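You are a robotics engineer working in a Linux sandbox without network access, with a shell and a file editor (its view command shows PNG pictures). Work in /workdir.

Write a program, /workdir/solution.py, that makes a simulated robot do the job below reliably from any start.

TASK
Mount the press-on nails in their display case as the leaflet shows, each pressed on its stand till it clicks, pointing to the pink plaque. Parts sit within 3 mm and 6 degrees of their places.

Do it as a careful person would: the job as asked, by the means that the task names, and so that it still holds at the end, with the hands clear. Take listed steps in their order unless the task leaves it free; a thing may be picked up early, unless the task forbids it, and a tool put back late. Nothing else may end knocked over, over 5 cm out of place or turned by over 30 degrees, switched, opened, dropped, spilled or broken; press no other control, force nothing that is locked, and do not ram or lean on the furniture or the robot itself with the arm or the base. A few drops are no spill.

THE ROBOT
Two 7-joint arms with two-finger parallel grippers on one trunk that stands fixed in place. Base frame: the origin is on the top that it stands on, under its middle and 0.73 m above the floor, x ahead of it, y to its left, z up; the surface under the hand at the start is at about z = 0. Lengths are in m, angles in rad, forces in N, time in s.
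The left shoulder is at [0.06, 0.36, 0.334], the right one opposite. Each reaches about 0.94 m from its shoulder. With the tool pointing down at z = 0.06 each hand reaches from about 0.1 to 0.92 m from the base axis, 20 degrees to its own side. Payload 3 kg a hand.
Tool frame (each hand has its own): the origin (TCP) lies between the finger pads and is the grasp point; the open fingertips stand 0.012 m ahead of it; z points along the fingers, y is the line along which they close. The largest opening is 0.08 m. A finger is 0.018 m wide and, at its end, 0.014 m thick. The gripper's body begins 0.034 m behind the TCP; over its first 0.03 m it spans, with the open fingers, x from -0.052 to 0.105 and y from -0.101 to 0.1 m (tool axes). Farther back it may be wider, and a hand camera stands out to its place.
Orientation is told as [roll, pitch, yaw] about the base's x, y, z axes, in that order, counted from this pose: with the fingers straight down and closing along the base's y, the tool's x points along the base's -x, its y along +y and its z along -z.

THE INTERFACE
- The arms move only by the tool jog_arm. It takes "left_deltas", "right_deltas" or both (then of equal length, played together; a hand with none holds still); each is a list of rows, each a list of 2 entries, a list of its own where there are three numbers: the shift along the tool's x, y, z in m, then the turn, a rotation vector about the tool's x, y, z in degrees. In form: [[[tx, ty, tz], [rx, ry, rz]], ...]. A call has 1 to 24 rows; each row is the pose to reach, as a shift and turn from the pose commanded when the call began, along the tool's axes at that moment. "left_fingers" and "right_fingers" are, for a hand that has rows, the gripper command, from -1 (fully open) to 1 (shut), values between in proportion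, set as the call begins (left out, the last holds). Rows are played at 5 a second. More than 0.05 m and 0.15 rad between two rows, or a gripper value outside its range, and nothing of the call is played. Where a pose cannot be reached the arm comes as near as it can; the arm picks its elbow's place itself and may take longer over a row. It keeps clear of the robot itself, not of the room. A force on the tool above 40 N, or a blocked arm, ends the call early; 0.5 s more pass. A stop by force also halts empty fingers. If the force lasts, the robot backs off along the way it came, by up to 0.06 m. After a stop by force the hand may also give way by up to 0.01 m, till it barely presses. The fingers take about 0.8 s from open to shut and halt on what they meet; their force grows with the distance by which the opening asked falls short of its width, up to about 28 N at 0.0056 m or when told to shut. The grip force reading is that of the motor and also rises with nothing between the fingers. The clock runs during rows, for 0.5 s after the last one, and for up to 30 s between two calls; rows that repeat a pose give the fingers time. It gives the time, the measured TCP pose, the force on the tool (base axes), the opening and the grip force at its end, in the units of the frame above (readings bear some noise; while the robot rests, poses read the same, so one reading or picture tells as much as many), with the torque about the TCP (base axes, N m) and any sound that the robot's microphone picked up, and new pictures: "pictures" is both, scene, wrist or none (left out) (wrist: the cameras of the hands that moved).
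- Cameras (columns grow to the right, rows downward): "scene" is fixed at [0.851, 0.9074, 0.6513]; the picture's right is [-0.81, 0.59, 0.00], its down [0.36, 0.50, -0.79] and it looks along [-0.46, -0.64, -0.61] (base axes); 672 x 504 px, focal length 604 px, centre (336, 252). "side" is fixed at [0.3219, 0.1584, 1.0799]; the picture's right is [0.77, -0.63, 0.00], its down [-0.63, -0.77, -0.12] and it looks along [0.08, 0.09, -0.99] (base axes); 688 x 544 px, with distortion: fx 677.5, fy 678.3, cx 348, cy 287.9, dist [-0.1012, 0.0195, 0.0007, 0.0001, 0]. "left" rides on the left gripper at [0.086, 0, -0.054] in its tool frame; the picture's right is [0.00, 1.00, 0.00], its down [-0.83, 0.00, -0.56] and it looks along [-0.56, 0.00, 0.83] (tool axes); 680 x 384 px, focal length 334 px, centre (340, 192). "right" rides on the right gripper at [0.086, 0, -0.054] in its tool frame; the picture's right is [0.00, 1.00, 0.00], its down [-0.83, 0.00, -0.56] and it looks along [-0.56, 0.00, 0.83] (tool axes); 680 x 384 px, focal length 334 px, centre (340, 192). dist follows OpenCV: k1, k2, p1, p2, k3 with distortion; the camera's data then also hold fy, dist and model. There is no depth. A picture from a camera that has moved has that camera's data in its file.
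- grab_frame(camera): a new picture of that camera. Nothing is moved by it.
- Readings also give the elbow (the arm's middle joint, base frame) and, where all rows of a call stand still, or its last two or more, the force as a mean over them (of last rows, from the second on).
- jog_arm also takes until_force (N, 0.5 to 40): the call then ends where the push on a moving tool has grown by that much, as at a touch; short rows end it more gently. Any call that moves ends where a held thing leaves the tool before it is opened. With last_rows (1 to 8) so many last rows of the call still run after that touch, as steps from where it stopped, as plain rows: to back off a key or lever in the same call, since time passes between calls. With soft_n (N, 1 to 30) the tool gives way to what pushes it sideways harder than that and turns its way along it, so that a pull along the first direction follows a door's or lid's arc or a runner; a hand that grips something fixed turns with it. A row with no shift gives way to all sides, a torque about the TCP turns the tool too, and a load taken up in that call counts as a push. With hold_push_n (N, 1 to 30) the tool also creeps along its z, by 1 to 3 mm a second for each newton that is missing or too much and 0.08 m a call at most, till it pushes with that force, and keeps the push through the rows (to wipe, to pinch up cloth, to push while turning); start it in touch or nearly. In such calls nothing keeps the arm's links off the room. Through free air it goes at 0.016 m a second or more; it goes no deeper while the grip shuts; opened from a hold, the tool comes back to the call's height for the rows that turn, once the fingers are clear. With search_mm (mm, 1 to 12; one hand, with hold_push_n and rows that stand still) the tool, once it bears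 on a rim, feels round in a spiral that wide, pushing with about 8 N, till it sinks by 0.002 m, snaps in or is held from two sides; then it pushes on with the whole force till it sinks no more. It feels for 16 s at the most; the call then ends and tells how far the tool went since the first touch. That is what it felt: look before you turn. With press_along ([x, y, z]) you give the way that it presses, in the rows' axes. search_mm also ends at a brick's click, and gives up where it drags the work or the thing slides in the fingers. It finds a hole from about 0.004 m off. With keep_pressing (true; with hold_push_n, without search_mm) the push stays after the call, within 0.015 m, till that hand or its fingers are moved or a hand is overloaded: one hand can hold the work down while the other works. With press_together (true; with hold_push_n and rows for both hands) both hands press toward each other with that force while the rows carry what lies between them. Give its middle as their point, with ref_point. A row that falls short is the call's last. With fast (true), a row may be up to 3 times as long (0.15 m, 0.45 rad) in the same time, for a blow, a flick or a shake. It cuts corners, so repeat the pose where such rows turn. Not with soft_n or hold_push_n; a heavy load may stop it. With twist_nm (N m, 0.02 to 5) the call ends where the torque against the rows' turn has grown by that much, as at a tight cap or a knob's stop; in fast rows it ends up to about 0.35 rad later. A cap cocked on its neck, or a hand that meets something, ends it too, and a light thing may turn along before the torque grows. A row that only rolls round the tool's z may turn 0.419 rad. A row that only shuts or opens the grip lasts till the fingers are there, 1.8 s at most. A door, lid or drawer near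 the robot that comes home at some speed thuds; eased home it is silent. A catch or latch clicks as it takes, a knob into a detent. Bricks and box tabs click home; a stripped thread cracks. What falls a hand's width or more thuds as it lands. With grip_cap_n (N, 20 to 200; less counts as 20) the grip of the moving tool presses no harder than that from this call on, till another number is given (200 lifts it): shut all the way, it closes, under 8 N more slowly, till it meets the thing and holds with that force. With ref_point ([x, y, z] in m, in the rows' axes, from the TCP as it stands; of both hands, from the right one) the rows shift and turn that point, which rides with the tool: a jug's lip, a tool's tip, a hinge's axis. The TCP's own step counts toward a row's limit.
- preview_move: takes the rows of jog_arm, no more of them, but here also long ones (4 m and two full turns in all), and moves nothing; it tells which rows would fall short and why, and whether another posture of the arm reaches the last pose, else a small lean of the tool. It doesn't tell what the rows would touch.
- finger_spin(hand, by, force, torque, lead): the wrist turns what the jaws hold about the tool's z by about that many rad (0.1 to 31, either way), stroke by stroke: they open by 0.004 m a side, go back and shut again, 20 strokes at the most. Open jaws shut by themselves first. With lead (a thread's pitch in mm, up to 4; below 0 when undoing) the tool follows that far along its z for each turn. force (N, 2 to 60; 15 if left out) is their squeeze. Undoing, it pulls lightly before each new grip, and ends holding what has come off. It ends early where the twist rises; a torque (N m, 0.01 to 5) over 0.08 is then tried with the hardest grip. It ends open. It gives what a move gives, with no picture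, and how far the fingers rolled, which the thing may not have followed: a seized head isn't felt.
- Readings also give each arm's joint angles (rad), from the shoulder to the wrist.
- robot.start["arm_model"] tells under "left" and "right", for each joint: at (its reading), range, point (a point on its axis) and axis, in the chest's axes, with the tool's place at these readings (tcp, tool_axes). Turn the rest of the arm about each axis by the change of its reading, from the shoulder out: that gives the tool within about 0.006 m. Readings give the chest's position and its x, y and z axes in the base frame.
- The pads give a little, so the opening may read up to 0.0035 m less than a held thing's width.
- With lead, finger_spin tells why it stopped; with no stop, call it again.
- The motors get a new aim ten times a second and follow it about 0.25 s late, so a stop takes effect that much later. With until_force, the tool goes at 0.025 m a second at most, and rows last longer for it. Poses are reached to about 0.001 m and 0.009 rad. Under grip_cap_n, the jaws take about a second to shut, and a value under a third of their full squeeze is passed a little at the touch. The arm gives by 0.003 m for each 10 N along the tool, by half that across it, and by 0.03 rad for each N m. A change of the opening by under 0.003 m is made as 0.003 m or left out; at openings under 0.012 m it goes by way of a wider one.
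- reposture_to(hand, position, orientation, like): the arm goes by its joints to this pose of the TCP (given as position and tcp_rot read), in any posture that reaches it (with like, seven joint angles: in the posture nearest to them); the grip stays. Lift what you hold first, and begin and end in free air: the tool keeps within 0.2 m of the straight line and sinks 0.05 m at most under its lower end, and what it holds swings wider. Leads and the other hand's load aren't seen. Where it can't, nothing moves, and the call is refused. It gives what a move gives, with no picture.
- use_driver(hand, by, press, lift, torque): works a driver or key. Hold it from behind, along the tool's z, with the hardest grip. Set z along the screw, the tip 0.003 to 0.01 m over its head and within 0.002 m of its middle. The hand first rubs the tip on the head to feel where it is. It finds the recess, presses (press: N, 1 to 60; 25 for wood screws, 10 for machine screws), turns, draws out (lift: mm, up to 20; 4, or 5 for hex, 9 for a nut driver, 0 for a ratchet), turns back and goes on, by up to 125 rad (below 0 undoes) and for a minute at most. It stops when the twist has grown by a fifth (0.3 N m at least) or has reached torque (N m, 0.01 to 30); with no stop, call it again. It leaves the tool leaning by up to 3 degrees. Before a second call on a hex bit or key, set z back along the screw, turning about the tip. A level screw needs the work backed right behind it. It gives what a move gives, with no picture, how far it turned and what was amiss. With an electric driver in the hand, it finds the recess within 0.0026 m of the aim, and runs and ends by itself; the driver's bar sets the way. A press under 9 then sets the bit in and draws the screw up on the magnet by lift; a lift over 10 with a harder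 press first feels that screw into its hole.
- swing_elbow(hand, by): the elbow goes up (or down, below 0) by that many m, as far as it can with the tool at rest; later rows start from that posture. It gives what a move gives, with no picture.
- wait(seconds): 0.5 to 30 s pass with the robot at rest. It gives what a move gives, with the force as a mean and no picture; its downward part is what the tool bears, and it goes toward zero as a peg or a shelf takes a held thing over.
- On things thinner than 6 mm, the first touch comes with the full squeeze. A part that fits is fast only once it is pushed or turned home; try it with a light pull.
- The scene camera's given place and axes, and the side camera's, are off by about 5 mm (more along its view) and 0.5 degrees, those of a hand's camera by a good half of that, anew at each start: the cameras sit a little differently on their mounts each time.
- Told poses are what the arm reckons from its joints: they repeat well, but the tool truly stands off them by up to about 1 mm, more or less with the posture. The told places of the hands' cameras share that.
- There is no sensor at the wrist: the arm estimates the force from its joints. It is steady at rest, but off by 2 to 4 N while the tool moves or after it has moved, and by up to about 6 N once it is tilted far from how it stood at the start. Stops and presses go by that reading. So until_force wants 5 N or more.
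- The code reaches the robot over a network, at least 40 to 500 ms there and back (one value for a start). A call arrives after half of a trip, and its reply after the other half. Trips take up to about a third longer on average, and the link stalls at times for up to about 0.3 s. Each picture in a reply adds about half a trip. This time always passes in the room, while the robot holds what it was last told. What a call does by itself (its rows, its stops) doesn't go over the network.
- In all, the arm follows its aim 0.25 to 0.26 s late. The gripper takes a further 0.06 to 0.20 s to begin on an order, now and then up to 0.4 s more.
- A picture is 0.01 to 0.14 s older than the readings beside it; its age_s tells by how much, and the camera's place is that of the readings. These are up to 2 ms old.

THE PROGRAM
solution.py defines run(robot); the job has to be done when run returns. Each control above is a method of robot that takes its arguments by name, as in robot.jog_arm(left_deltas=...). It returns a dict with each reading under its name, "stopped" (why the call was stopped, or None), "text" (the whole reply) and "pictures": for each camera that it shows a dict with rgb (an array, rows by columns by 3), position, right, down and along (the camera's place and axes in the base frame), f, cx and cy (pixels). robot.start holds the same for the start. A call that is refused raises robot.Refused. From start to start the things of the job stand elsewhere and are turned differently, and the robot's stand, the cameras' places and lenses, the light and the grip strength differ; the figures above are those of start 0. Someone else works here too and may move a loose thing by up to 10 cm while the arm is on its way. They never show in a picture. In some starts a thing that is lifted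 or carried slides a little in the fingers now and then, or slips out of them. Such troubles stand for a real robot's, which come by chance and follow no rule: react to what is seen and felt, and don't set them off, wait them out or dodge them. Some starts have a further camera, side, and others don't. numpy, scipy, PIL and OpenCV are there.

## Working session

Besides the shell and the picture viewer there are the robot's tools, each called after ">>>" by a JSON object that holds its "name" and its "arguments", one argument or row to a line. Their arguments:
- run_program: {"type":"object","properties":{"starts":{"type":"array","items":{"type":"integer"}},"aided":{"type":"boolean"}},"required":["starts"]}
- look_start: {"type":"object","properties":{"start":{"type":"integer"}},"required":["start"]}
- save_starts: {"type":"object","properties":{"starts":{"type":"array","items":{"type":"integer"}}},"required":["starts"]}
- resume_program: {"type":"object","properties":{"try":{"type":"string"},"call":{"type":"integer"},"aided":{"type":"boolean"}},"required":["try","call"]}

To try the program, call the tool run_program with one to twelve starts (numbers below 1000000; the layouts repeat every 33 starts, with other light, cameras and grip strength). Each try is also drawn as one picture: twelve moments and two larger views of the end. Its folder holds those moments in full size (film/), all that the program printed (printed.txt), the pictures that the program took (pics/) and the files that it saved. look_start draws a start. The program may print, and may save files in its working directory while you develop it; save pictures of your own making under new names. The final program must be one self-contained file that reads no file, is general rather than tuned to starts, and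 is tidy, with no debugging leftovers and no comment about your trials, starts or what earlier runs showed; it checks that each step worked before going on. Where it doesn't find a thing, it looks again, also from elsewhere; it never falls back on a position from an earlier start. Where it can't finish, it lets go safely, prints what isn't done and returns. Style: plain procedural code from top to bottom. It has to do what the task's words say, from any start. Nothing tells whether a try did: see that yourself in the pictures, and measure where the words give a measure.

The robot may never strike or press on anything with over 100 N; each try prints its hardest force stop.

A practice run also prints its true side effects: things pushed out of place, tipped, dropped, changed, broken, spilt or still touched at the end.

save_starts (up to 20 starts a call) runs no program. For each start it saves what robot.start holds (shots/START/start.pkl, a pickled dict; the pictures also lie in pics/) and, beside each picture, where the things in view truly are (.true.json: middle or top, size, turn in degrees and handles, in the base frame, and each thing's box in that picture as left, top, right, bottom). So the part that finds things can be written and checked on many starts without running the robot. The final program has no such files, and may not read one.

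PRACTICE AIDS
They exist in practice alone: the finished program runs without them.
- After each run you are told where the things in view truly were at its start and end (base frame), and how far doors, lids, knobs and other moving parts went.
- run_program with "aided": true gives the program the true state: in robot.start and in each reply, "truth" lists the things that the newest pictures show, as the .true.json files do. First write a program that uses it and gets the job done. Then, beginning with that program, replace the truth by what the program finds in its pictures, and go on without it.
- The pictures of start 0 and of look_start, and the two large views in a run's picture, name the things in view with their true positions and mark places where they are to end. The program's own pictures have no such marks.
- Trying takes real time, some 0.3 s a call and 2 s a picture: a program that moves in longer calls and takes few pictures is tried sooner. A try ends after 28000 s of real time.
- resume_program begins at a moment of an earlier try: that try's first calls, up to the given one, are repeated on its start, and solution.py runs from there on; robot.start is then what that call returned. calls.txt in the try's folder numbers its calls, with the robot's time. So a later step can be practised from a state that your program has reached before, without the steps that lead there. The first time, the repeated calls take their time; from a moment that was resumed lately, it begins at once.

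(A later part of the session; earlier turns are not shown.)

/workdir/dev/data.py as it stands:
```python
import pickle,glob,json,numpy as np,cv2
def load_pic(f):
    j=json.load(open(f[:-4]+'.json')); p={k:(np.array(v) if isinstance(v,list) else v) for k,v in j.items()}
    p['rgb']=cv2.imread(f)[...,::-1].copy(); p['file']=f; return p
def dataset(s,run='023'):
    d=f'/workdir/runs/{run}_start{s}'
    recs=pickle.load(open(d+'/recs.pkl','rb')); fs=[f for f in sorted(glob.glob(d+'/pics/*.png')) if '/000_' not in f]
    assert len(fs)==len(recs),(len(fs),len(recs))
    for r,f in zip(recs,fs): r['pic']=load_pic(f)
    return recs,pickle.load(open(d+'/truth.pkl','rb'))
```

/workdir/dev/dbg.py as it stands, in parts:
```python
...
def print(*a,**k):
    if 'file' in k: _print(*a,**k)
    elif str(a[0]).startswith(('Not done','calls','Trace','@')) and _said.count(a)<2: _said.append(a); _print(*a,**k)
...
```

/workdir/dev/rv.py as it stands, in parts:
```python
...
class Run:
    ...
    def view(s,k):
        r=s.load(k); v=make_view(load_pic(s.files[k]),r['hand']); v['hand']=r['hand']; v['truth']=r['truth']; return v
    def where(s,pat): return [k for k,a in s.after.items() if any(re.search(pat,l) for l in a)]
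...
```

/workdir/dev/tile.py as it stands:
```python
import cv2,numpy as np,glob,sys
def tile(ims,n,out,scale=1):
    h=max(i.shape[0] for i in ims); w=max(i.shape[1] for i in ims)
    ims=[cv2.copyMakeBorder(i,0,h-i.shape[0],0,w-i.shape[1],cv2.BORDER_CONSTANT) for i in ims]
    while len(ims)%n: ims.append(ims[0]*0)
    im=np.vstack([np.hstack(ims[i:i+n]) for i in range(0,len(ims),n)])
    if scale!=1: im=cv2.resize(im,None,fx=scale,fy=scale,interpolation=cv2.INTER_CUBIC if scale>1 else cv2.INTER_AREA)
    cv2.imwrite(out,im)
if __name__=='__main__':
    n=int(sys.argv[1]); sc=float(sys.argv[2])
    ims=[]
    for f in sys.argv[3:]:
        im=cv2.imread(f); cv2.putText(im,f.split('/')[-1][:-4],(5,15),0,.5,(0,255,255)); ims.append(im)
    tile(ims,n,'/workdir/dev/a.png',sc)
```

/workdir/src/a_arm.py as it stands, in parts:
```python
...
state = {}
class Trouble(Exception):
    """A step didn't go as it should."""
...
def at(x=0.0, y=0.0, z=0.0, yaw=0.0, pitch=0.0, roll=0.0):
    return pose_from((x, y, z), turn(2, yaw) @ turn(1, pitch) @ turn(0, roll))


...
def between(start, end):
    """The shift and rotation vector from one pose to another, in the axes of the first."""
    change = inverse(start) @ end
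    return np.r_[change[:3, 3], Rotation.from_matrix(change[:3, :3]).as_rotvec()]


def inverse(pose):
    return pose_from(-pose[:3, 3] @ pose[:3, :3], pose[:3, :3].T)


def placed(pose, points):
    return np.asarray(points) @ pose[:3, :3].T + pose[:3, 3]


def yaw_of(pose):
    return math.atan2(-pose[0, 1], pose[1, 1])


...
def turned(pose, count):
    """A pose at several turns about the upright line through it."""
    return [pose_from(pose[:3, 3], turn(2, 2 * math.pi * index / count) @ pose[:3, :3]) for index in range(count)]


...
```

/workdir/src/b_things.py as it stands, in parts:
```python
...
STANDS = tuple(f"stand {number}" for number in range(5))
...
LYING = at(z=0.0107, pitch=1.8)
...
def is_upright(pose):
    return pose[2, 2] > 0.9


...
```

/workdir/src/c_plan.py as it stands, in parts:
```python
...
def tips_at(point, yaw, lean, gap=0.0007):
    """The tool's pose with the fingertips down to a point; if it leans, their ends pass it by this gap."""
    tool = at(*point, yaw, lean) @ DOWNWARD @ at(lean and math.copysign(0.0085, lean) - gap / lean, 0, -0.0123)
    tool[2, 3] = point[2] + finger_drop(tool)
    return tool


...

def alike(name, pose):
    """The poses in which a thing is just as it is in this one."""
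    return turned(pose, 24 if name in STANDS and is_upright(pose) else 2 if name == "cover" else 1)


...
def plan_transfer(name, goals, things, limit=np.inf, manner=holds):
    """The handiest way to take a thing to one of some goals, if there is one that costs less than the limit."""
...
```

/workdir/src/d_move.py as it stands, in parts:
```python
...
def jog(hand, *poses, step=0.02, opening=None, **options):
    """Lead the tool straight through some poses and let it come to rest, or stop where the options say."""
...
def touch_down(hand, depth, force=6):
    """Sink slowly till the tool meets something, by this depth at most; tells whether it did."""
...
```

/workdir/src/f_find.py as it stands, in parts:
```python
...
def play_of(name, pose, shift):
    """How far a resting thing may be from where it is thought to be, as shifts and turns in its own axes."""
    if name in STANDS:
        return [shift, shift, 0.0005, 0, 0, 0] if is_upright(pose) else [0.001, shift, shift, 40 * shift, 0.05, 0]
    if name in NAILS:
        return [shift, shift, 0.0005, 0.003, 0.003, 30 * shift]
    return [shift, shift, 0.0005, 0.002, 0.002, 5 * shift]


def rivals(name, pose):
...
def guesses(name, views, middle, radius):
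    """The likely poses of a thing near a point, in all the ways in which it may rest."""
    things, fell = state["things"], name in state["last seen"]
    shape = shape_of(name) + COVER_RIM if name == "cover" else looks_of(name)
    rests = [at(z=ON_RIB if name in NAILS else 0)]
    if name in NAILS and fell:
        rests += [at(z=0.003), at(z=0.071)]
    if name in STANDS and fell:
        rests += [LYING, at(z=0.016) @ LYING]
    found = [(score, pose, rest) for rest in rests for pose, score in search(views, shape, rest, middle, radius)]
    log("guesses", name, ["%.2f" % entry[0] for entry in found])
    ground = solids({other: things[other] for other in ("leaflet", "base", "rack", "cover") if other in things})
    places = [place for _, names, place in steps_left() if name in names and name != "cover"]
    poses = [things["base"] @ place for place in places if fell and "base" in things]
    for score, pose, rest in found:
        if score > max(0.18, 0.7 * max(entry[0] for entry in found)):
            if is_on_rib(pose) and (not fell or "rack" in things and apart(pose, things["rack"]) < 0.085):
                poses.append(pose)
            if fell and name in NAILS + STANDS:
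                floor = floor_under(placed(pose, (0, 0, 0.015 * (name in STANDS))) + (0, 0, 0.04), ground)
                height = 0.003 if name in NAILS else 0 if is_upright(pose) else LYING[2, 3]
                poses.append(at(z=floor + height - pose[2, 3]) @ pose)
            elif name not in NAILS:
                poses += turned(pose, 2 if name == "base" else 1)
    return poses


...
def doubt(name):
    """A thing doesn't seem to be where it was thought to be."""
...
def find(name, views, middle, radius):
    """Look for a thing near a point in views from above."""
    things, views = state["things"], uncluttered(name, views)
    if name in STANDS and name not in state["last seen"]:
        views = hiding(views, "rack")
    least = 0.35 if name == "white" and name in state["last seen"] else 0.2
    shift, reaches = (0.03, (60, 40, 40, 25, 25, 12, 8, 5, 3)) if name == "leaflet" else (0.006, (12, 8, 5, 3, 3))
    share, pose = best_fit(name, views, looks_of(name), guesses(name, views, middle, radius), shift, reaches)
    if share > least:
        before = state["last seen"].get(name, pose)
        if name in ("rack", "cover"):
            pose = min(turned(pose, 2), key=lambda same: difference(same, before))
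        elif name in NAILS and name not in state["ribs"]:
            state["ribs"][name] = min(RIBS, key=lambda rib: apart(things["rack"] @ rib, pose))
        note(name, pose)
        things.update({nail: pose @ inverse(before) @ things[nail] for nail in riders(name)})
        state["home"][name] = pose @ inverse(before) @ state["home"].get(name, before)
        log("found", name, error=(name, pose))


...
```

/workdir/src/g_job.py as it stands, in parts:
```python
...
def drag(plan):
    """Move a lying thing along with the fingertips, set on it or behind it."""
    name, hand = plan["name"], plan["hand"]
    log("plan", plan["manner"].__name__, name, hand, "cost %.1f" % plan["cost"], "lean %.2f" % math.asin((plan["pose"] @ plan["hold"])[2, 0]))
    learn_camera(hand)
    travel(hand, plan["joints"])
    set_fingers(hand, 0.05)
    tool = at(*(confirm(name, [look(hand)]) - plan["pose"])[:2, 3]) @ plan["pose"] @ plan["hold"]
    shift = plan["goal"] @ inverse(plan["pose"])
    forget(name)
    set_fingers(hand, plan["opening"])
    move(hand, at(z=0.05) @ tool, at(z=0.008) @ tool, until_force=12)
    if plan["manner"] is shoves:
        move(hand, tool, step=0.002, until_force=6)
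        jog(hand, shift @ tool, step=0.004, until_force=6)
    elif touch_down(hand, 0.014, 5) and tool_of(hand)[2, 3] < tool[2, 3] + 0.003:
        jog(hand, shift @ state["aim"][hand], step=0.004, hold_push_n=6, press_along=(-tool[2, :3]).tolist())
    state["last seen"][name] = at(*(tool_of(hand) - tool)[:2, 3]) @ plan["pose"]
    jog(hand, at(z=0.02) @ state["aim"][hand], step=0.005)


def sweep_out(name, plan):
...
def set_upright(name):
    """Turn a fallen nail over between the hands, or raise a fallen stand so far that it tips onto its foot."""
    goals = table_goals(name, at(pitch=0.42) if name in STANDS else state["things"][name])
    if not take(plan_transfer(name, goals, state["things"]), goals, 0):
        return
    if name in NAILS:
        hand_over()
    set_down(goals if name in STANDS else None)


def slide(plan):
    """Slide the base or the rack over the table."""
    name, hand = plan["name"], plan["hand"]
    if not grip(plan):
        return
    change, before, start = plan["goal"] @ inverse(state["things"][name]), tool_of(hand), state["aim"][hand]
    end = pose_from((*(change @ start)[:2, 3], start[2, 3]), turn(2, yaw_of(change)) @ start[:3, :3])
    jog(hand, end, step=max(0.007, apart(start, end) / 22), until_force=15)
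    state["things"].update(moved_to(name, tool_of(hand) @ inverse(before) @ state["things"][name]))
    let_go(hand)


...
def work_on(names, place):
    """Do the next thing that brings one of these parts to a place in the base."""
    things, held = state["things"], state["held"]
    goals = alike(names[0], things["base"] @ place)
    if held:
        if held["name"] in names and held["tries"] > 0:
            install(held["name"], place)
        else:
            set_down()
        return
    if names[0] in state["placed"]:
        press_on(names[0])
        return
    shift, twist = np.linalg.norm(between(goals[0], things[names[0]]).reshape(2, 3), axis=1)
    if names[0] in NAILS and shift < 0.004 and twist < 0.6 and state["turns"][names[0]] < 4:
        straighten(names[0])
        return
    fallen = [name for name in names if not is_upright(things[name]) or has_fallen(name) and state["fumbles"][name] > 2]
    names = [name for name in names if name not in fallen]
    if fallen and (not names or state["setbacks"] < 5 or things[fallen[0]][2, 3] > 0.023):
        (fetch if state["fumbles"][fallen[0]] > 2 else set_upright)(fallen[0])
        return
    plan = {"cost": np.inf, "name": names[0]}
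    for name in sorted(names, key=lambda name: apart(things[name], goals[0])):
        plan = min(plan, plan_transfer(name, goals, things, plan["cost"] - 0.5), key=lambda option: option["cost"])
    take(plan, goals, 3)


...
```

```bash
cd /workdir && cat src/b_things.py src/e_see.py
```

```text
# ---------------------------------------------------------------- the things

NAILS = ("red", "blue", "white", "purple", "green")  # as in the leaflet, from the left behind the plaque
STANDS = tuple(f"stand {number}" for number in range(5))
TABLE_EDGE, WALL = -0.29, 0.56
PITCH = 0.038
PLINTH = 0.014
ON_RIB = 0.0302
ON_STAND = 0.058
END_OPENING, END_GRIP = 0.042, 0.0256  # the openings to ask before and for a grip on a nail's ends
LYING = at(z=0.0107, pitch=1.8)


def box(length, width, bottom, top, y=0.0):
    """Points along the long edges of a box."""
    return np.array([[x, y + side * width / 2, z] for x in np.linspace(-length / 2, length / 2, 9)
                     for side in (-1, 1) for z in (bottom, top)])


def rings(*profile, x=0.0):
    """Points on circles round an upright axis, each given by radius and height."""
    return np.array([[x + radius * math.cos(angle), radius * math.sin(angle), z] for radius, z in profile
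                     for angle in np.arange(0, 2 * math.pi, math.pi / 12)])


def part(tint, points, wall=0.0):
    """A convex piece of a shape. A flat one tops a wall this high, or is the mouth of a hole if below 0."""
    return tint, points, wall


def shell(tint, width, stations=slice(None)):
    """The two halves of a nail, which arches over its x and points along its -y."""
    outline = ((0.0148, 0.42), (0.0125, 0.75), (0.009, 0.95), (0.003, 1), (-0.003, 0.94), (-0.0075, 0.77),
               (-0.011, 0.56), (-0.015, 0.17))
    half = np.array([[out * width / 2, y, top - 0.0064 * out ** 1.6 - 4.8 * y ** 2]
                     for y, share in outline[stations] for out in np.linspace(0, share, 4) for top in (0.003, 0.0039)])
    return [part(tint, half), part(tint, half * (-1, 1, 1))]


def finger_pads(width):
    corners = ((0.0091, -0.0054), (0.0089, 0.0092), (0.0057, 0.012))
    pad = np.array([[way * x, width / 2 + y, z] for x, z in corners
                    for way, back in ((1, 0.0093), (-1, 0.0081)) for y in (0.0002, back)])
    return [part("dark", pad), part("dark", pad * (1, -1, 1))]


# Each shape lists its parts from the bottom up.
SHAPES = {
    "leaflet": [part("pale", box(0.42, 0.193, 0, 0)),
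                part("pale", np.vstack([box(0.42, 0.193, 0, 0), box(0.42, 0.04, 0.265, 0.265, 0.0765)]))],
    "base": [part("dark", box(0.2255, 0.0695, PLINTH, PLINTH), PLINTH),
             part("plaque", box(0.101, 0.007, PLINTH, PLINTH, -0.0307), PLINTH),
             part("white", box(0.2032, 0.0472, 0.021, 0.021), 0.007)]
    + [part("dark", rings((0.0112, 0.021), x=index * PITCH), -0.007) for index in range(-2, 3)],
    "rack": [part("wood", box(0.124, 0.16, 0.01, 0.01), 0.003)],
    "cover": [part("cover", box(0.21, 0.054, 0, 0.068))],
    "stand": [part("gold", rings((0.011, 0.0011), (0.011, 0.0075))),
              part("gold", rings((0.006, 0.0075), (0.006, 0.0295), (0.0025, 0.033))),
              part("gold", rings((0.0024, 0.033), (0.0024, 0.043))),
              part("white", rings((0.0026, 0.043), (0.0026, 0.0444), (0.0012, 0.047)))],
    "red": shell("red", 0.0177),
    "blue": shell("blue", 0.0149),
    "white": shell("snow", 0.0161),
    "purple": shell("purple", 0.0149, slice(6)) + shell("snow", 0.0149, slice(5, None)),
    "green": shell("green", 0.0137)}
RIB = box(0.009, 0.035, -0.02, 0.002)  # with some room round it
RIBS = [at(x, side * y, ON_RIB) for side in (1, -1)  # where a rib may stand on the rack, whichever way round that is
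        for x, y in ((-0.04, 0.05), (0, 0.05), (0.04, 0.05), (-0.022, 0.04), (0.022, 0.04))]
COVER_RIM = ([part("rim", box(0.2102, 0.003, 0, 0.0027, side * 0.0257)) for side in (1, -1)]
             + [part("rim", box(0.003, 0.0544, 0, 0.0027) + (side * 0.1036, 0, 0)) for side in (1, -1)])


def shape_of(name):
    return SHAPES[name.split()[0]]


def points_of(name):
    return np.vstack([points for _, points, _ in shape_of(name)])


def is_upright(pose):
    return pose[2, 2] > 0.9


def grounded(name, pose):
    """A thing in the posture that it has in this pose, at the origin and touching the table."""
    return pose_from((0, 0, -(points_of(name) @ pose[2, :3]).min()), pose[:3, :3])


def seat(index):
    """Where a stand belongs, in the base's axes."""
    return at((index - 2) * PITCH, 0, PLINTH)


MAST_FOOT = rings((0.042, 0), (0.042, 0.09))
MAST_PLATE = box(0.184, 0.052, 0.09, 0.104) - (0.018, 0, 0)


def room_point(along, inward, height=0.0):
    """A point given along the wall and toward it."""
    return along * state["along"] + inward * state["inward"] + (0, 0, height)


def bounds(points, yaw=0.0, lean=0.0):
    """Six planes that bound some points and all below them; the one in front may lean back."""
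    normals = np.array([[1, 0, 0], [-1, 0, 0], [0, 1, 0], [0, -1, 0], [0, 0, 1], [0, -math.cos(lean), math.sin(lean)]])
    normals = normals @ turn(2, yaw).T
    return np.c_[normals, (points @ normals.T).max(0)]


def free_ribs():
    """The ribs that the nails have left, in the rack's axes."""
    known = {**state["last seen"], **state["things"]}
    return [rib for nail, rib in state["ribs"].items() if not is_on_rib(known[nail])]


def solids(things):
    """Everything that an arm has to keep clear of."""
    wall = pose_from(room_point(0.3, WALL), np.c_[state["along"], state["inward"], (0, 0, 1)])
    blocks = [box(3, 1, 0, 2, 0.5), box(3, 0.22, 0, 0.13)]
    if "leaflet" not in things:
        blocks += [box(0.8, 0.55, 0, 0.27) + (0.15, 0, 0), box(3, 3, 0, 0.085)]
    shelf = np.array([[*-state["inward"], 0.13 - WALL]] * 3 + [[0, 0, -1, -0.71]] * 3)
    found = [shelf, bounds(MAST_FOOT), bounds(MAST_PLATE)]
    found += [bounds(placed(wall, block), yaw_of(wall)) for block in blocks]
    for name, pose in things.items():
        points, yaw = points_of(name), yaw_of(pose)
        if name in STANDS and is_upright(pose):
            points, yaw = points[np.linalg.norm(points[:, :2], axis=1) < 0.007], yaw_of(things.get("base", pose))
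        if name == "base":
            found.append(bounds(placed(pose, points[points[:, 2] > PLINTH]), yaw))
            points = points[points[:, 2] <= PLINTH]
        if name == "rack":
            found += [bounds(placed(pose @ rib, RIB), yaw) for rib in state["ribs"].values()]
        found.append(bounds(placed(pose, points), yaw, 0.52 if name == "leaflet" else 0.0))
    return np.array(found)


def without(things, *names):
    return {name: pose for name, pose in things.items() if name not in names}


def distance_to(planes, points):
    """How far each point is from the nearest of these solids."""
    sides = planes.swapaxes(0, 1)
    over = sides[..., :3] @ points.reshape(-1, 3).T - sides[..., 3:]
    return over.max(0).min(0).reshape(points.shape[:-1])


def floor_under(point, planes):
    """The height of what lies below a point."""
    heights = np.arange(0, point[2], 0.0005)
    return heights[distance_to(planes, np.outer(heights, (0, 0, 1)) + point * (1, 1, 0)) <= 0].max(initial=0)


def place_of(name):
    """Where a nail or the cover belongs, in the base's axes."""
    return at(z=PLINTH) if name == "cover" else seat(NAILS.index(name)) @ at(0, -0.0018, ON_STAND - PLINTH)


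# ---------------------------------------------------------------- reading pictures

# A tint lies along a stretch of log(red / green), log(blue / green), and within a range of log brightness,
# all counted from the table top's: from, to, spread, darkest, lightest.
TINTS = {"table": ((-0.025, 0.008), (0.05, -0.02), 0.024, -1.0, 1.5),
         "cover": ((-0.08, 0.012), (-0.14, 0.015), 0.022, -0.8, 0.2),
         "white": ((-0.26, 0.045), (-0.15, -0.085), 0.028, -0.55, 1.5),
         "dark": ((-0.22, 0.02), (-0.1, -0.03), 0.07, -5, -0.9),
         "wood": ((0.0, -0.3), (0.12, -0.5), 0.05, -1.4, 1),
         "gold": ((0.1, -0.8), (0.3, -1.5), 0.13, -2, 1),
         "plaque": ((0.2, 0.08), (0.65, 0.38), 0.06, -1.4, 1),
         "red": ((0.7, -0.05), (2.2, 0.4), 0.13, -2.2, 1),
         "blue": ((-0.35, 0.35), (-1.2, 1.0), 0.12, -2, 1),
         "purple": ((0.0, 0.35), (0.5, 1.2), 0.09, -2, 1),
         "green": ((-0.45, -0.15), (-1.7, -0.5), 0.1, -2, 1)}


def tint_maps(rgb, hand):
    """For each tint, how likely each pixel is to have it."""
    red, green, blue = np.log(cv2.GaussianBlur(rgb, (0, 0), 0.8) + 4).transpose(2, 0, 1)
    colour = np.stack([red - green, blue - green, (red + green + blue) / 3], -1)
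    pink = (np.abs(colour[..., 0] + colour[..., 1] - 0.33) < 0.19) & (colour[..., 1] > -0.15) & (colour[..., 2] > 3.6)
    if pink.mean() > 0.06 and not is_held("cover"):
        state["table tint"][hand] = np.median(colour[pink], 0)
    colour -= state["table tint"][hand]
    likely = {}
    for tint, (start, end, spread, darkest, lightest) in TINTS.items():
        stretch = np.float32(end) - np.float32(start)
        off = colour[..., :2] - np.float32(start)
        off -= (off @ stretch / (stretch @ stretch)).clip(0, 1)[..., None] * stretch
        beyond = colour[..., 2].clip(darkest, lightest) - colour[..., 2]
        misfit = (off ** 2).sum(-1) / spread ** 2 + (beyond / 0.12) ** 2
        likely[tint] = (1 + misfit / 6) ** -4
    total = sum(likely.values()) + 0.004
    likely["pale"] = likely["white"] + likely["dark"] * (colour[..., 2] + 1.6).clip(0, 0.5) * 2
    likely["coolness"] = total * (colour[..., 1] + 0.5 * colour[..., 0])
    green_line = cv2.morphologyEx(colour[..., 1], cv2.MORPH_BLACKHAT, np.ones((15, 15)))
    likely["rim"] = total * ((green_line - 0.04) / 0.08).clip(0, 1)
    return {tint: value / total for tint, value in likely.items()}


def project(view, points):
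    """The pixels of some points; far outside the picture for those behind the camera."""
    own = placed(inverse(view["camera"]), points)
    return view["centre"] + view["f"] * own[..., :2] / np.maximum(own[..., 2:], 0.01)


def sample(image, pixels):
    return cv2.remap(image, pixels.astype(np.float32), None, cv2.INTER_LINEAR)


def blank_out(view, points, margin=2):
    """Leave the part of a picture that these points span out of account."""
    ahead = points[placed(inverse(view["camera"]), points)[:, 2] > 0.012]
    if len(ahead) > 2:
        hull = cv2.convexHull(project(view, ahead).round().astype(np.int32))
        cv2.fillConvexPoly(view["open"], hull, 0)
        cv2.polylines(view["open"], [hull], True, 0, 2 * margin)


def nail_white(view):
    """How likely each pixel is to be a nail's white; against the base's cream lining it is told by its cooler shade."""
    tints, off_base = view["tints"], view["open"].copy()
    if "base" in state["things"]:
        blank_out(dict(view, open=off_base), placed(state["things"]["base"], points_of("base")))
    lining = tints["coolness"][(off_base == 0) & (tints["white"] > 0.5)]
    if len(lining) < 100:
        return tints["pale"]
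    return tints["pale"] * ((tints["coolness"] - np.median(lining) - 0.004) / 0.02).clip(np.maximum(off_base, 0.15), 1)


def make_view(picture, hand):
    """A hand's picture with its camera's pose, its tints and the part that the robot doesn't hide."""
    rgb, tool, width = picture["rgb"].astype(np.float32), tool_of(hand), width_of(hand)
    view = {"rgb": rgb, "tool": tool, "width": width, "camera": tool @ state["mount"][hand], "f": picture["f"],
            "centre": np.array([picture["cx"], picture["cy"]]) - 0.5, "tints": tint_maps(rgb, hand),
            "open": np.ones(rgb.shape[:2], np.float32)}
    view["tints"]["snow"] = nail_white(view)
    for side in (1, -1):
        tip = box(0.0176, 0.0146, -0.0056, 0.012, side * (width / 2 + 0.0073))
        root = np.vstack([box(0.021, 0.012, -0.0056, -0.0056, side * (width / 2 + 0.014)),
                          box(0.021, 0.016, -0.03, -0.03, side * (width / 2 + 0.02))])
        for points in (tip, root):
            blank_out(view, placed(tool, points))
    view["open nearby"] = view["open"].copy()
    others = np.c_[arm_balls(OTHER[hand], joints_of(OTHER[hand])), ARM_BALLS[:, 4]]
    corners = np.vstack([rings((1, 0), (0.7, 0.7), (0.7, -0.7))[::2], [[0, 0, 1]]])
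    for ball in np.vstack([TRUNK_BALLS[:, :4], others]):
        blank_out(view, (ball[:3] + ball[3] * corners).clip((-9, -9, 0), 9))
    blank_out(view, MAST_FOOT)
    blank_out(view, MAST_PLATE)
    return view


def outline(view, shape, pose):
    """Points on the shape's plain outline: in its own axes, their outward directions in the picture, their parts."""
    hulls = []
    for _, points, _ in shape:
        pixels = project(view, placed(pose, points))
        corners = cv2.convexHull(pixels.astype(np.float32), returnPoints=False).ravel()
        corners = np.r_[corners, corners[0]]
        sides = np.diff(pixels[corners], axis=0)
        lengths = np.linalg.norm(sides, axis=1) + 1e-9
        hulls.append((points[corners], pixels[corners[:-1]], sides[:, ::-1] * (1, -1) / lengths[:, None], lengths))
    found = []
    for index, ((tint, _, wall), (points, _, normals, lengths)) in enumerate(zip(shape, hulls)):
        run = np.r_[0, np.cumsum(lengths.clip(0, 100))]
        marks = np.arange(0.5, run[-1], 1 + run[-1] / 300)
        own = np.stack([np.interp(marks, run, points[:, i]) for i in range(3)], 1)
        outward = normals[np.searchsorted(run, marks) - 1]
        pixels = project(view, placed(pose, own))
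        plain = ((project(view, placed(pose, own - (0, 0, wall))) - pixels) * outward).sum(1) < 1
        for other, (_, corners, sides, _) in enumerate(hulls):
            if other > index or (other < index and wall >= 0 and shape[other][0] == tint):
                plain &= (pixels @ sides.T - (corners * sides).sum(1)).max(1) > 1
        found.append(np.c_[own, outward, np.full(len(own), index), pixels][plain])
    found = np.vstack(found + [np.full(8, -9)])
    found = found[sample(view["open"], found[None, :, 6:])[0] > 0.99]
    return found[:, :3], found[:, 3:5], found[:, 5].astype(int)


def edges(view, shape, pose, reach):
    """How far outward from the shape's outline the picture's edges lie, in pixels, and how clear they are."""
    own, outward, parts = outline(view, shape, pose)
    if not len(own):
        return own, outward, np.zeros(0), np.zeros(0), np.zeros(0)
    steps = np.arange(-reach - 2, reach + 2.1, 0.5)
    lines = project(view, placed(pose, own))[:, None] + steps[:, None] * outward[:, None]
    tinted = np.choose(parts[:, None], [sample(view["tints"][tint], lines) for tint, _, _ in shape])
    usable = sample(view["open"], lines)
    drop = (tinted[:, :-8] + tinted[:, 1:-7] - tinted[:, 7:-1] - tinted[:, 8:]) / 2
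    agreeing = drop[:, 2 * reach].clip(0, 1)
    if reach > 2:
        drop = drop * usable[:, :-8] * usable[:, 8:] * (1 - 0.6 * (steps[4:-4] / reach) ** 2)
        drop = cv2.GaussianBlur(drop, (5, 1), 0)
        return own, outward, steps[4:-4][drop.argmax(1)], drop.max(1).clip(0, 1), agreeing
    colours = sample(view["rgb"], lines)
    contrast = colours[:, 3:5].mean(1) - colours[:, -5:-3].mean(1)
    slope = np.einsum("nsc,nc->ns", colours[:, 2:-4] - colours[:, 4:-2], contrast).clip(0) ** 2 + 1e-6
    clear = (np.linalg.norm(contrast, axis=1) / (colours.mean((1, 2)) + 10) / 0.5).clip(0, 1)
    return own, outward, slope @ steps[3:-3] / slope.sum(1), clear * (0.3 + 0.7 * agreeing), agreeing


def fit(views, shape, guess, spread, reaches=(12, 8, 5, 3, 3, 2, 2, 2)):
    """Lay a shape on its edges in the pictures; spread is how far it may shift and turn in its own axes."""
    pose, spread = guess, np.array(spread) + 1e-7
    for reach in reaches:
        slopes, misses, weights = [], [], []
        for view in views:
            own, outward, miss, clear, _ = edges(view, view.get("shape", shape), pose, reach)
            pixels = project(view, placed(pose, own))
            slopes.append(np.stack([((project(view, placed(pose @ nudge(1e-5 * axis), own)) - pixels) * outward).sum(1)
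                                    for axis in np.eye(6)], 1) / 1e-5)
            misses.append(miss)
            weights.append(clear)
        slopes, misses, weights = np.vstack(slopes) * spread, np.concatenate(misses), np.concatenate(weights)
        change, scale = np.zeros(6), reach
        for _ in range(8):
            trust = weights / (1 + ((misses - slopes @ change) / scale) ** 2) ** 2 / reach
            change = np.linalg.solve(slopes.T * trust @ slopes + np.eye(6),
                                     slopes.T * trust @ misses - between(guess, pose) / spread)
            scale = max(0.7 * scale, reach / 4)
        pose = pose @ nudge(change * spread)
    return pose


def agreement(views, shape, pose):
    """The share of a shape's outline along which the pictures agree with it."""
    shares = np.concatenate([edges(view, view.get("shape", shape), pose, 2)[4] for view in views])
    return shares.sum() / (len(shares) + 8)


def calibrate(hand, views):
    """Find from the fingers how the hand's camera sits on its mount."""
    own = [dict(view, camera=state["mount"][hand], shape=finger_pads(view["width"]), open=np.ones_like(view["open"]))
           for view in views]
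    back = [dict(view, camera=np.eye(4), shape=[part(tint, placed(inverse(view["camera"]), points))
                                               for tint, points, _ in view["shape"]]) for view in own]
    error = fit(back, None, np.eye(4), [0.003] * 3 + [0.004] * 3, (20, 12, 8, 5, 3, 3, 2, 2, 2))
    state["mount"][hand] = state["mount"][hand] @ inverse(error)
    return agreement(back, None, error)


def hiding(views, *names):
    """Copies of the views in which these things are left out of account."""
    copies = [dict(view, open=view["open"].copy()) for view in views]
    for view in copies:
        for name in set(names) & set(state["things"]):
            points = placed(state["things"][name], points_of(name))
            blank_out(view, np.vstack([points, points * (1, 1, 0)]), 4)
    return copies


def stencils(shape, pose, cell):
    """For each tint of a shape: its lowest and highest level, and weights that answer to it in a picture from above."""
    parts = [(tint, placed(pose, points)) for tint, points, _ in shape]
    extent = max(np.linalg.norm(points[:, :2], axis=1).max() for _, points in parts)
    rim = int((0.005 + 0.08 * extent) / cell)
    middle = int(extent / cell) + rim + 1
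    labels = np.full((2 * middle + 1,) * 2, -1, np.int32)
    tints = list(dict.fromkeys(tint for tint, _ in parts))
    for tint, points in parts:
        hull = cv2.convexHull(((points[:, :2] / cell + middle) * 16).round().astype(np.int32))
        cv2.fillConvexPoly(labels, hull, tints.index(tint), shift=4)
    found, disc = {}, cv2.getStructuringElement(cv2.MORPH_ELLIPSE, (2 * rim + 1,) * 2)
    for index, tint in enumerate(tints):
        inside = labels == index
        around = cv2.dilate(inside.astype(np.uint8), disc) > inside
        heights = next({points[:, 2].min(), points[:, 2].max()} for own, points in parts if own == tint)
        found[tint] = heights, (inside / inside.sum() - around / around.sum()) * math.sqrt(inside.sum())
    total = sum(weights.clip(0).sum() for _, weights in found.values())
    return {tint: (heights, np.float32(weights / total)) for tint, (heights, weights) in found.items()}


def from_above(views, tint, grid):
    """How much of a tint the views show, on average, at each point of a level grid."""
    total, weight = 0, 0.05
    for view in views:
        pixels = project(view, grid)
        seen = sample(view["open"], pixels)
        total, weight = total + sample(view["tints"][tint], pixels) * seen, weight + seen
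    return total / weight


def search(views, shape, posture, middle, radius):
    """The three likeliest poses of a shape near a point, best first, with their scores; posture is how it rests."""
    extent = max(np.linalg.norm(placed(posture, points)[:, :2], axis=1).max() for _, points, _ in shape)
    cell = 0.005 if extent > 0.2 else 0.002
    marks = np.arange(-radius - extent, radius + extent, cell)
    grid = np.stack(np.meshgrid(middle[0] + marks, middle[1] + marks), -1)
    tinted = {tint: np.min([from_above(views, tint, np.insert(grid, 2, height, -1)) for height in heights], 0)
              for tint, (heights, _) in stencils(shape, posture, cell).items()}
    tinted = {tint: cv2.morphologyEx(shares, cv2.MORPH_CLOSE, np.ones((3, 3))) for tint, shares in tinted.items()}
    yaws = np.linspace(0, 2 * math.pi, 1 if extent < 0.012 else 24 if extent < 0.05 else 72, endpoint=False)
    best, best_yaw = np.full(grid.shape[:2], -1.0), np.zeros(grid.shape[:2])
    for yaw in yaws:
        score = sum(cv2.filter2D(tinted[tint], -1, weights, borderType=cv2.BORDER_CONSTANT)
                    for tint, (_, weights) in stencils(shape, at(yaw=yaw) @ posture, cell).items())
        best_yaw[score > best] = yaw
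        best = np.maximum(best, score)
    inward = grid @ state["inward"][:2]
    best[(np.linalg.norm(grid - middle[:2], axis=-1) > radius) | (inward < TABLE_EDGE) | (inward > WALL)] = -1
    found = []
    for _ in range(3):
        peak = np.unravel_index(best.argmax(), best.shape)
        found.append((at(*grid[peak], yaw=best_yaw[peak]) @ posture, best[peak]))
        best[np.linalg.norm(grid - grid[peak], axis=-1) < max(0.02, extent / 3)] = -1
    return found
```

```bash
cd /workdir && cat dev/exp_sweep.py | head -50; cat dev/ed.py; cat dev/build.py; sed -n 1,60p dev/dbg.py | cut -c1-220; cat dev/rv.py | cut -c1-200 | head -30
```

```text
# ---- development only: parts are laid near an arm's foot, to practise sweeping them out
_carry=carry; _done=set(); _blocked={}; _skip=set()
def _foot(): return np.array([.06,.36*SIDE[state['near']]])
def carry(goals):
    held=state['held']; n,hand=held['name'],held['hand']
    if n not in _done and (n in ('red','blue','white') or n in STANDS and len(state['placed'])==4) and held['tries']:
        _done.add(n); planes=solids(without(state['things'],n)); rng=np.random.default_rng(len(_done)+int(1e6*sum(state['robot'].start['pictures']['scene']['position']))%99991)
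        for r in (.14,.155,.17,.19):
            sp=[np.r_[_foot()+r*np.array([math.cos(b),-SIDE[state['near']]*math.sin(b)]),.005] for b in rng.uniform(-.4,1.7,5)]
            gs=[g for p in sp if distance_to(planes,p[None])[0]>.04 for g in turned(at(p[0],p[1],.025)@at(pitch=.7*(n in STANDS)),12)]
            if gs and cheapest(hand,gs,held['hold'],planes,held['opening'])[0]<9:
                g=_carry(gs); jog(hand,g@held['hold']); log('plan DROP',n,r)
                state['held']=None; set_fingers(hand,width_of(hand)+.01); forget(n); _blocked[n]=2
                raise Trouble(f'the {n} was laid down (test)')
    return _carry(goals)
_pt=plan_transfer; _ps=plan_sweep; _cr=crowding; _so=sweep_out
def plan_transfer(name,*a,**k): return {'cost':np.inf,'name':name} if _blocked.get(name) else _pt(name,*a,**k)
def plan_sweep(name):
    global crowding
    if _blocked.get(name)==2:
        crowding=lambda n,spots,room: np.linalg.norm(spots[:,:2]-_foot(),axis=1)
        p=_ps(name); crowding=_cr
        if p['cost']<np.inf: return p
        _blocked[name]=1
    p=_ps(name)
    if p['cost']==np.inf: log('plan no sweep',name,np.linalg.norm(state['things'][name][:2,3]-_foot())); _blocked[name]=0
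    return p
def sweep_out(name,plan):
    _blocked[name]=max(_blocked.get(name,0)-1,0); _so(name,plan)
_steps=steps_left; _missing=missing; _back=back_off
def steps_left(): return [s for s in _steps() if s[1][0] not in _skip and s[1][0] not in ('purple','green','cover')]
def missing(): return [n for n in _missing() if n not in _skip]
def back_off():
    if steps_left():
        n=steps_left()[0][1][0]
        if not state['held'] and state['setbacks']>9: _skip.add(n); print('@skipped',n); log('TROUBLE skipped',n)
    _back()
def sub(p,old,new):
    s=open(p).read(); assert s.count(old)==1,(p,old,s.count(old)); open(p,'w').write(s.replace(old,new))
def cut(p,a,b,new):
    s=open(p).read(); i=s.index(a); j=s.index(b,i); open(p,'w').write(s[:i]+new+s[j:])
A,B,C,D,E,F,G=['/workdir/src/%s.py'%n for n in 'a_arm b_things c_plan d_move e_see f_find g_job'.split()]
# no arguments: the final program (log lines removed); "dbg ...": with logging
import sys,glob,re
text=''.join(open(p).read() for p in sorted(glob.glob('/workdir/src/*.py')))
if 'dbg' not in sys.argv: text=''.join(l for l in text.splitlines(True) if not re.match(r'\s*log\(',l))
open('/workdir/solution.py','w').write(text+''.join(open('/workdir/dev/%s.py'%a).read() for a in sys.argv[1:]))


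# ---- development only
import pickle, time, traceback
TRUE={'nail display base':'base','clear cover':'cover','leaflet':'leaflet','nail drying block':'rack'}
def short(t): return TRUE.get(t['name']) or (t['name'].split()[0] if 'tip' in t['name'] else 'stand' if t['name']=='nail stand' else t['name'])
class Logged:
    def __init__(s,r): s.r=r; s.start=r.start; s.Refused=r.Refused; s.n=0; s.pic=0; s.f=open('log.txt','w'); s.truth=r.start.get('truth') or []; s.views=[]
    def __getattr__(s,name):
        def f(**kw):
            s.n+=1
            a={k:((len(v),np.round(v[-1],4).tolist()) if k.endswith('deltas') else np.round(v,3).tolist() if isinstance(v,(list,float)) else v) for k,v in kw.items() if k not in('hand','orientation')}
            try: r=getattr(s.r,name)(**kw)
            except s.Refused as e:
                print(s.n,name,a,'REFUSED',e,file=s.f,flush=True); raise
            h='left' if 'left' in str(kw) else 'right'
            extra=[l for l in r['text'].split('\n') if not l.startswith(('left_','left e','left j','right_','right e','right j','chest','time','stops so'))]
            if name=='grab_frame':
                s.pic+=1; print(s.n,'picture',s.pic,h,file=s.f,flush=True)
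                if 'truth' in r: s.truth=r['truth']+[t for t in s.truth if t['name'] not in [u['name'] for u in r['truth']]]
                s.views.append(dict(n=s.n,hand=h,reading={k:v for k,v in state['reading'].items() if k not in('pictures','text','truth')},truth=r.get('truth'),**{k:pickle.loads(pickle.dumps(state[k])) for k in state if k
                pickle.dump(s.views,open('views.pkl','wb'))
            else: print(s.n,name,h[0],a,'->',r.get('time'),r.get(h+'_position'),r.get(h+'_tcp_rot'),'F',r.get(h+'_wrist_force'),'w',r.get(h+'_width'),r.get(h+'_joint angles'),[e[:200] for e in extra],file=s.f,flush=True)
            return r
        return f
def fmt(a): return '[%.1f %.1f %.1f mm %.1f %.1f %.1f deg]'%(*a[:3]*1000,*np.degrees(a[3:])) if isinstance(a,np.ndarray) and a.shape==(6,) else np.round(a,4) if isinstance(a,(float,np.ndarray)) else a
def log(*a,error=None):
    a=[fmt(x) for x in a]
    if error and getattr(state['robot'],'truth',None):
        name,pose=error; pts=placed(pose,points_of(name)); c=pose[:3,3] if name in NAILS else placed(pose,(points_of(name).min(0)+points_of(name).max(0))/2)
        ts=[t for t in state['robot'].truth if short(t)==name.split()[0]]
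        if ts:
            t=min(ts,key=lambda t:np.linalg.norm(c-t['centre'])); d=1000*(c-t['centre'])
            a.append('| err %.1f %.1f %.1f yaw %.0f tilt %.0f true tilt %s'%(*d,0 if name in STANDS else math.degrees(wrap(yaw_of(pose)-math.radians(t['yaw']))),math.degrees(math.acos(min(pose[2,2],1))),t.get('tilt')))
    print('#',*a,file=state['robot'].f,flush=True)
_run=run
import builtins; _print=builtins.print
_said=[]
def print(*a,**k):
    if 'file' in k: _print(*a,**k)
    elif str(a[0]).startswith(('Not done','calls','Trace','@')) and _said.count(a)<2: _said.append(a); _print(*a,**k)
def run(robot):
    t=time.time(); c=time.process_time(); r=Logged(robot)
    try: _run(r)
    except Exception: print(traceback.format_exc()[-700:]); print(traceback.format_exc(),file=r.f,flush=True)
    print('calls',r.n,'pics',r.pic,'real %.0f cpu %.0f'%(time.time()-t,time.process_time()-c))
# replay of logged views
from off import *
import os
def log(*a,**k): pass
class Run:
    def __init__(s,name):
        s.d='/workdir/runs/'+name; s.recs=pickle.load(open(s.d+'/views.pkl','rb'))
        s.files=sorted((f for f in glob.glob(s.d+'/pics/*.png') if '/000_' not in f),key=lambda f:int(f.split('/')[-1].split('_')[0])); s.log=open(s.d+'/log.txt').read().split('\n')
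        s.after={}; k=None
        for l in s.log:
            m=re.match(r'\d+ picture (\d+)',l)
            if m: k=int(m[1])-1; s.after[k]=[]
            elif l.startswith('#') and k is not None: s.after[k].append(l[2:])
    def load(s,k):
        r=s.recs[k]; setup([r]); state.update(pickle.loads(pickle.dumps({x:r[x] for x in ('things','placed','held','mount','table tint','reading')}))); state['last seen']=dict(r.get('last seen',{}))
        x=next(x for x in s.recs if all(n in x['things'] for n in NAILS+('rack',))); state['ribs']={n:v for n,v in ribs_from(x['things']).items() if n in r['things'] or n in state['last seen']}
        return r
    def view(s,k):
        r=s.load(k); v=make_view(load_pic(s.files[k]),r['hand']); v['hand']=r['hand']; v['truth']=r['truth']; return v
    def where(s,pat): return [k for k,a in s.after.items() if any(re.search(pat,l) for l in a)]
def runs(pat): return [Run(os.path.basename(d)) for d in sorted(glob.glob('/workdir/runs/'+pat)) if os.path.exists(d+'/views.pkl')]
def short(t): return TRUE.get(t['name']) or (t['name'].split()[0] if 'tip' in t['name'] else 'stand' if t['name']=='nail stand' else t['name'])
def truth_of(v,name,pose):
    c=pose[:3,3] if name in NAILS else placed(pose,(points_of(name).min(0)+points_of(name).max(0))/2)
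    ts=[t for t in v['truth'] or [] if short(t)==name.split()[0]]
    if not ts: return None,None
    t=min(ts,key=lambda t:np.linalg.norm(c-t['centre'])); return t,1000*(c-t['centre'])
def in_tool(v,e):
    t=v['tool']; x=t[:2,0]/np.linalg.norm(t[:2,0]); return np.array([e[:2]@x,e[:2]@t[:2,1],e[2]])
```

```bash
cd /workdir && python3 - <<'E'
import sys; sys.path.insert(0,'/workdir/dev'); from ed import *
sub(A,'''def yaw_of(pose):
    return math.atan2(-pose[0, 1], pose[1, 1])''','''def yaw_of(pose):
    return math.atan2(-pose[0, 1], pose[1, 1]) if abs(pose[2, 1]) < 0.99 else math.atan2(pose[1, 0], pose[0, 0])''')
sub(B,'''LYING = at(z=0.0107, pitch=1.8)
''','''LYING = at(z=0.0107, pitch=1.8)  # a stand on its side
TOPPLED = at(0, 0.034, 0.027, roll=math.pi / 2)  # the cover on its side
''')
sub(F,'''        return [shift, shift, 0.0005, 0.003, 0.003, 30 * shift]
''','''        return [shift, shift, 0.0005, 0.003, 0.003, 30 * shift]
    if not is_upright(pose):
        return [shift, 0.0005, shift, 0.002, 5 * shift, 0.002]
''')
sub(F,'''        rests += [LYING, at(z=0.016) @ LYING]
''','''        rests += [LYING, at(z=0.016) @ LYING]
    if name == "cover" and fell:
        rests += [TOPPLED]
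''')
sub(F,'''        if name in ("rack", "cover"):
            pose = min(''','''        if name in ("rack", "cover") and is_upright(pose):
            pose = min(''')
sub(C,'''def alike(name, pose):
    """The poses in which a thing is just as it is in this one."""
    return turned(pose, 24 if name in STANDS and is_upright(pose) else 2 if name == "cover" else 1)''','''def rolls(name, pose, planes):
    """The ways to set the shut fingertips on the toppled cover, by its rim, each with the goal that they go to."""
    return [(2 * abs(abs(lean) - 0.5) + 20 * abs(x),
             inverse(pose) @ tips_at(placed(pose, (x, 0.027, 0.007)), yaw_of(pose) + yaw, lean, 0), 0,
             pose @ at(0, -0.03, -0.08))
            for x in (0, 0.05, -0.05) for yaw in (math.pi / 2, -math.pi / 2)
            for lean in np.copysign((0.35, 0.5, 0.7), yaw)]


def alike(name, pose):
    """The poses in which a thing is just as it is in this one."""
    return turned(pose, 1 if not is_upright(pose) else 24 if name in STANDS else 2 if name == "cover" else 1)''')
sub(G,'''    """Move a lying thing along with the fingertips, set on it or behind it."""''','''    """Move a lying thing along with the fingertips, set on it or behind it; the cover is rolled onto its rim."""''')
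sub(G,'''        jog(hand, shift @ tool, step=0.004, until_force=6)
''','''        jog(hand, shift @ tool, step=0.004, until_force=6)
    elif plan["manner"] is rolls:
        touch_down(hand, 0.014, 5)
        arc = [(0, math.cos(angle) - 1 - 0.03 * angle, -math.sin(angle)) for angle in np.linspace(0.1, 1.1, 16)]
        shifts = [at(*0.054 * plan["pose"][:3, :3] @ point) for point in arc] + [shift]
        jog(hand, *(shift @ state["aim"][hand] for shift in shifts), step=0.007, until_force=15)
''')
sub(G,'''    """Turn a fallen nail over between the hands, or raise a fallen stand so far that it tips onto its foot."""
''','''    """Turn a fallen nail over between the hands, or raise a fallen stand so far that it tips onto its foot."""
''')
sub(G,'''def slide(plan):''','''def right_cover():
    """Roll the toppled cover back onto its rim."""
    plan = plan_transfer("cover", [state["things"]["cover"]], state["things"], manner=rolls)
    if plan["cost"] == np.inf:
        doubt("cover")
        raise Trouble("there is no room to right the cover")
    drag(plan)


def slide(plan):''')
sub(G,'''    shift, twist = np.linalg.norm(between(goals[0]''','''    if not is_upright(things["cover"]) and ("cover" in names or state["setbacks"] < 2):
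        right_cover()
        return
    shift, twist = np.linalg.norm(between(goals[0]''')
E
cd dev && cat > tc.py <<'E'
from rv import *
import off
def log(*a,**k): print('   ',*a)
off.log=log
r=Run('058_start587')
ks=[k for k in r.where('guesses cover') if k>131]
print(ks[:12])
for k in ks[:5]:
    vs=[r.view(k-1),r.view(k)]
    state['things'].pop('cover',None); m=state['last seen']['cover'][:3,3]*(1,1,0)
    find('cover',vs,m,.2); p=state['things'].get('cover')
    print(k,None if p is None else (placed(p,(0,0,.034))*1000,math.degrees(yaw_of(p)),p[2,2].round(2)))
pl=plan_transfer('cover',[p],state['things'],manner=rolls); print(pl['cost'],pl.get('hand'),(pl['pose']@pl['hold']).round(3))
E
python3 tc.py 2>&1 | cut -c1-200 | head -50
```

```text
[133, 139, 145, 152, 158, 165, 172, 181, 188, 195, 201, 208]
    guesses cover ['0.44', '0.32', '0.32', '0.75', '0.56', '0.55']
    fits cover ['0.78', '0.58', '0.53']
    found cover
133 (array([315.35, 149.09,  27.09]), -179.38012266732656, np.float64(0.0))
    guesses cover ['0.04', '0.04', '0.04', '0.05', '0.05', '0.05']
    fits cover []
139 None
    guesses cover ['0.36', '0.27', '0.25', '0.73', '0.56', '0.52']
    fits cover ['0.73', '0.70', '0.60']
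    found cover
145 (array([314.2 , 149.2 ,  27.41]), -179.9289447309313, np.float64(0.0))
    guesses cover ['0.36', '0.26', '0.26', '0.69', '0.55', '0.50']
    fits cover ['0.72', '0.53', '0.51']
    found cover
152 (array([316.15, 150.62,  27.02]), 179.79338110560283, np.float64(-0.0))
    guesses cover ['0.06', '0.06', '0.04', '0.04', '0.04', '0.04']
    fits cover []
158 None
Traceback (most recent call last):
  File "/workdir/dev/tc.py", line 13, in <module>
    pl=plan_transfer('cover',[p],state['things'],manner=rolls); print(pl['cost'],pl.get('hand'),(pl['pose']@pl['hold']).round(3))
  File "/workdir/src/c_plan.py", line 228, in plan_transfer
    ways = manner(name, things[name], planes)
                        ~~~~~~^^^^^^
KeyError: 'cover'
```

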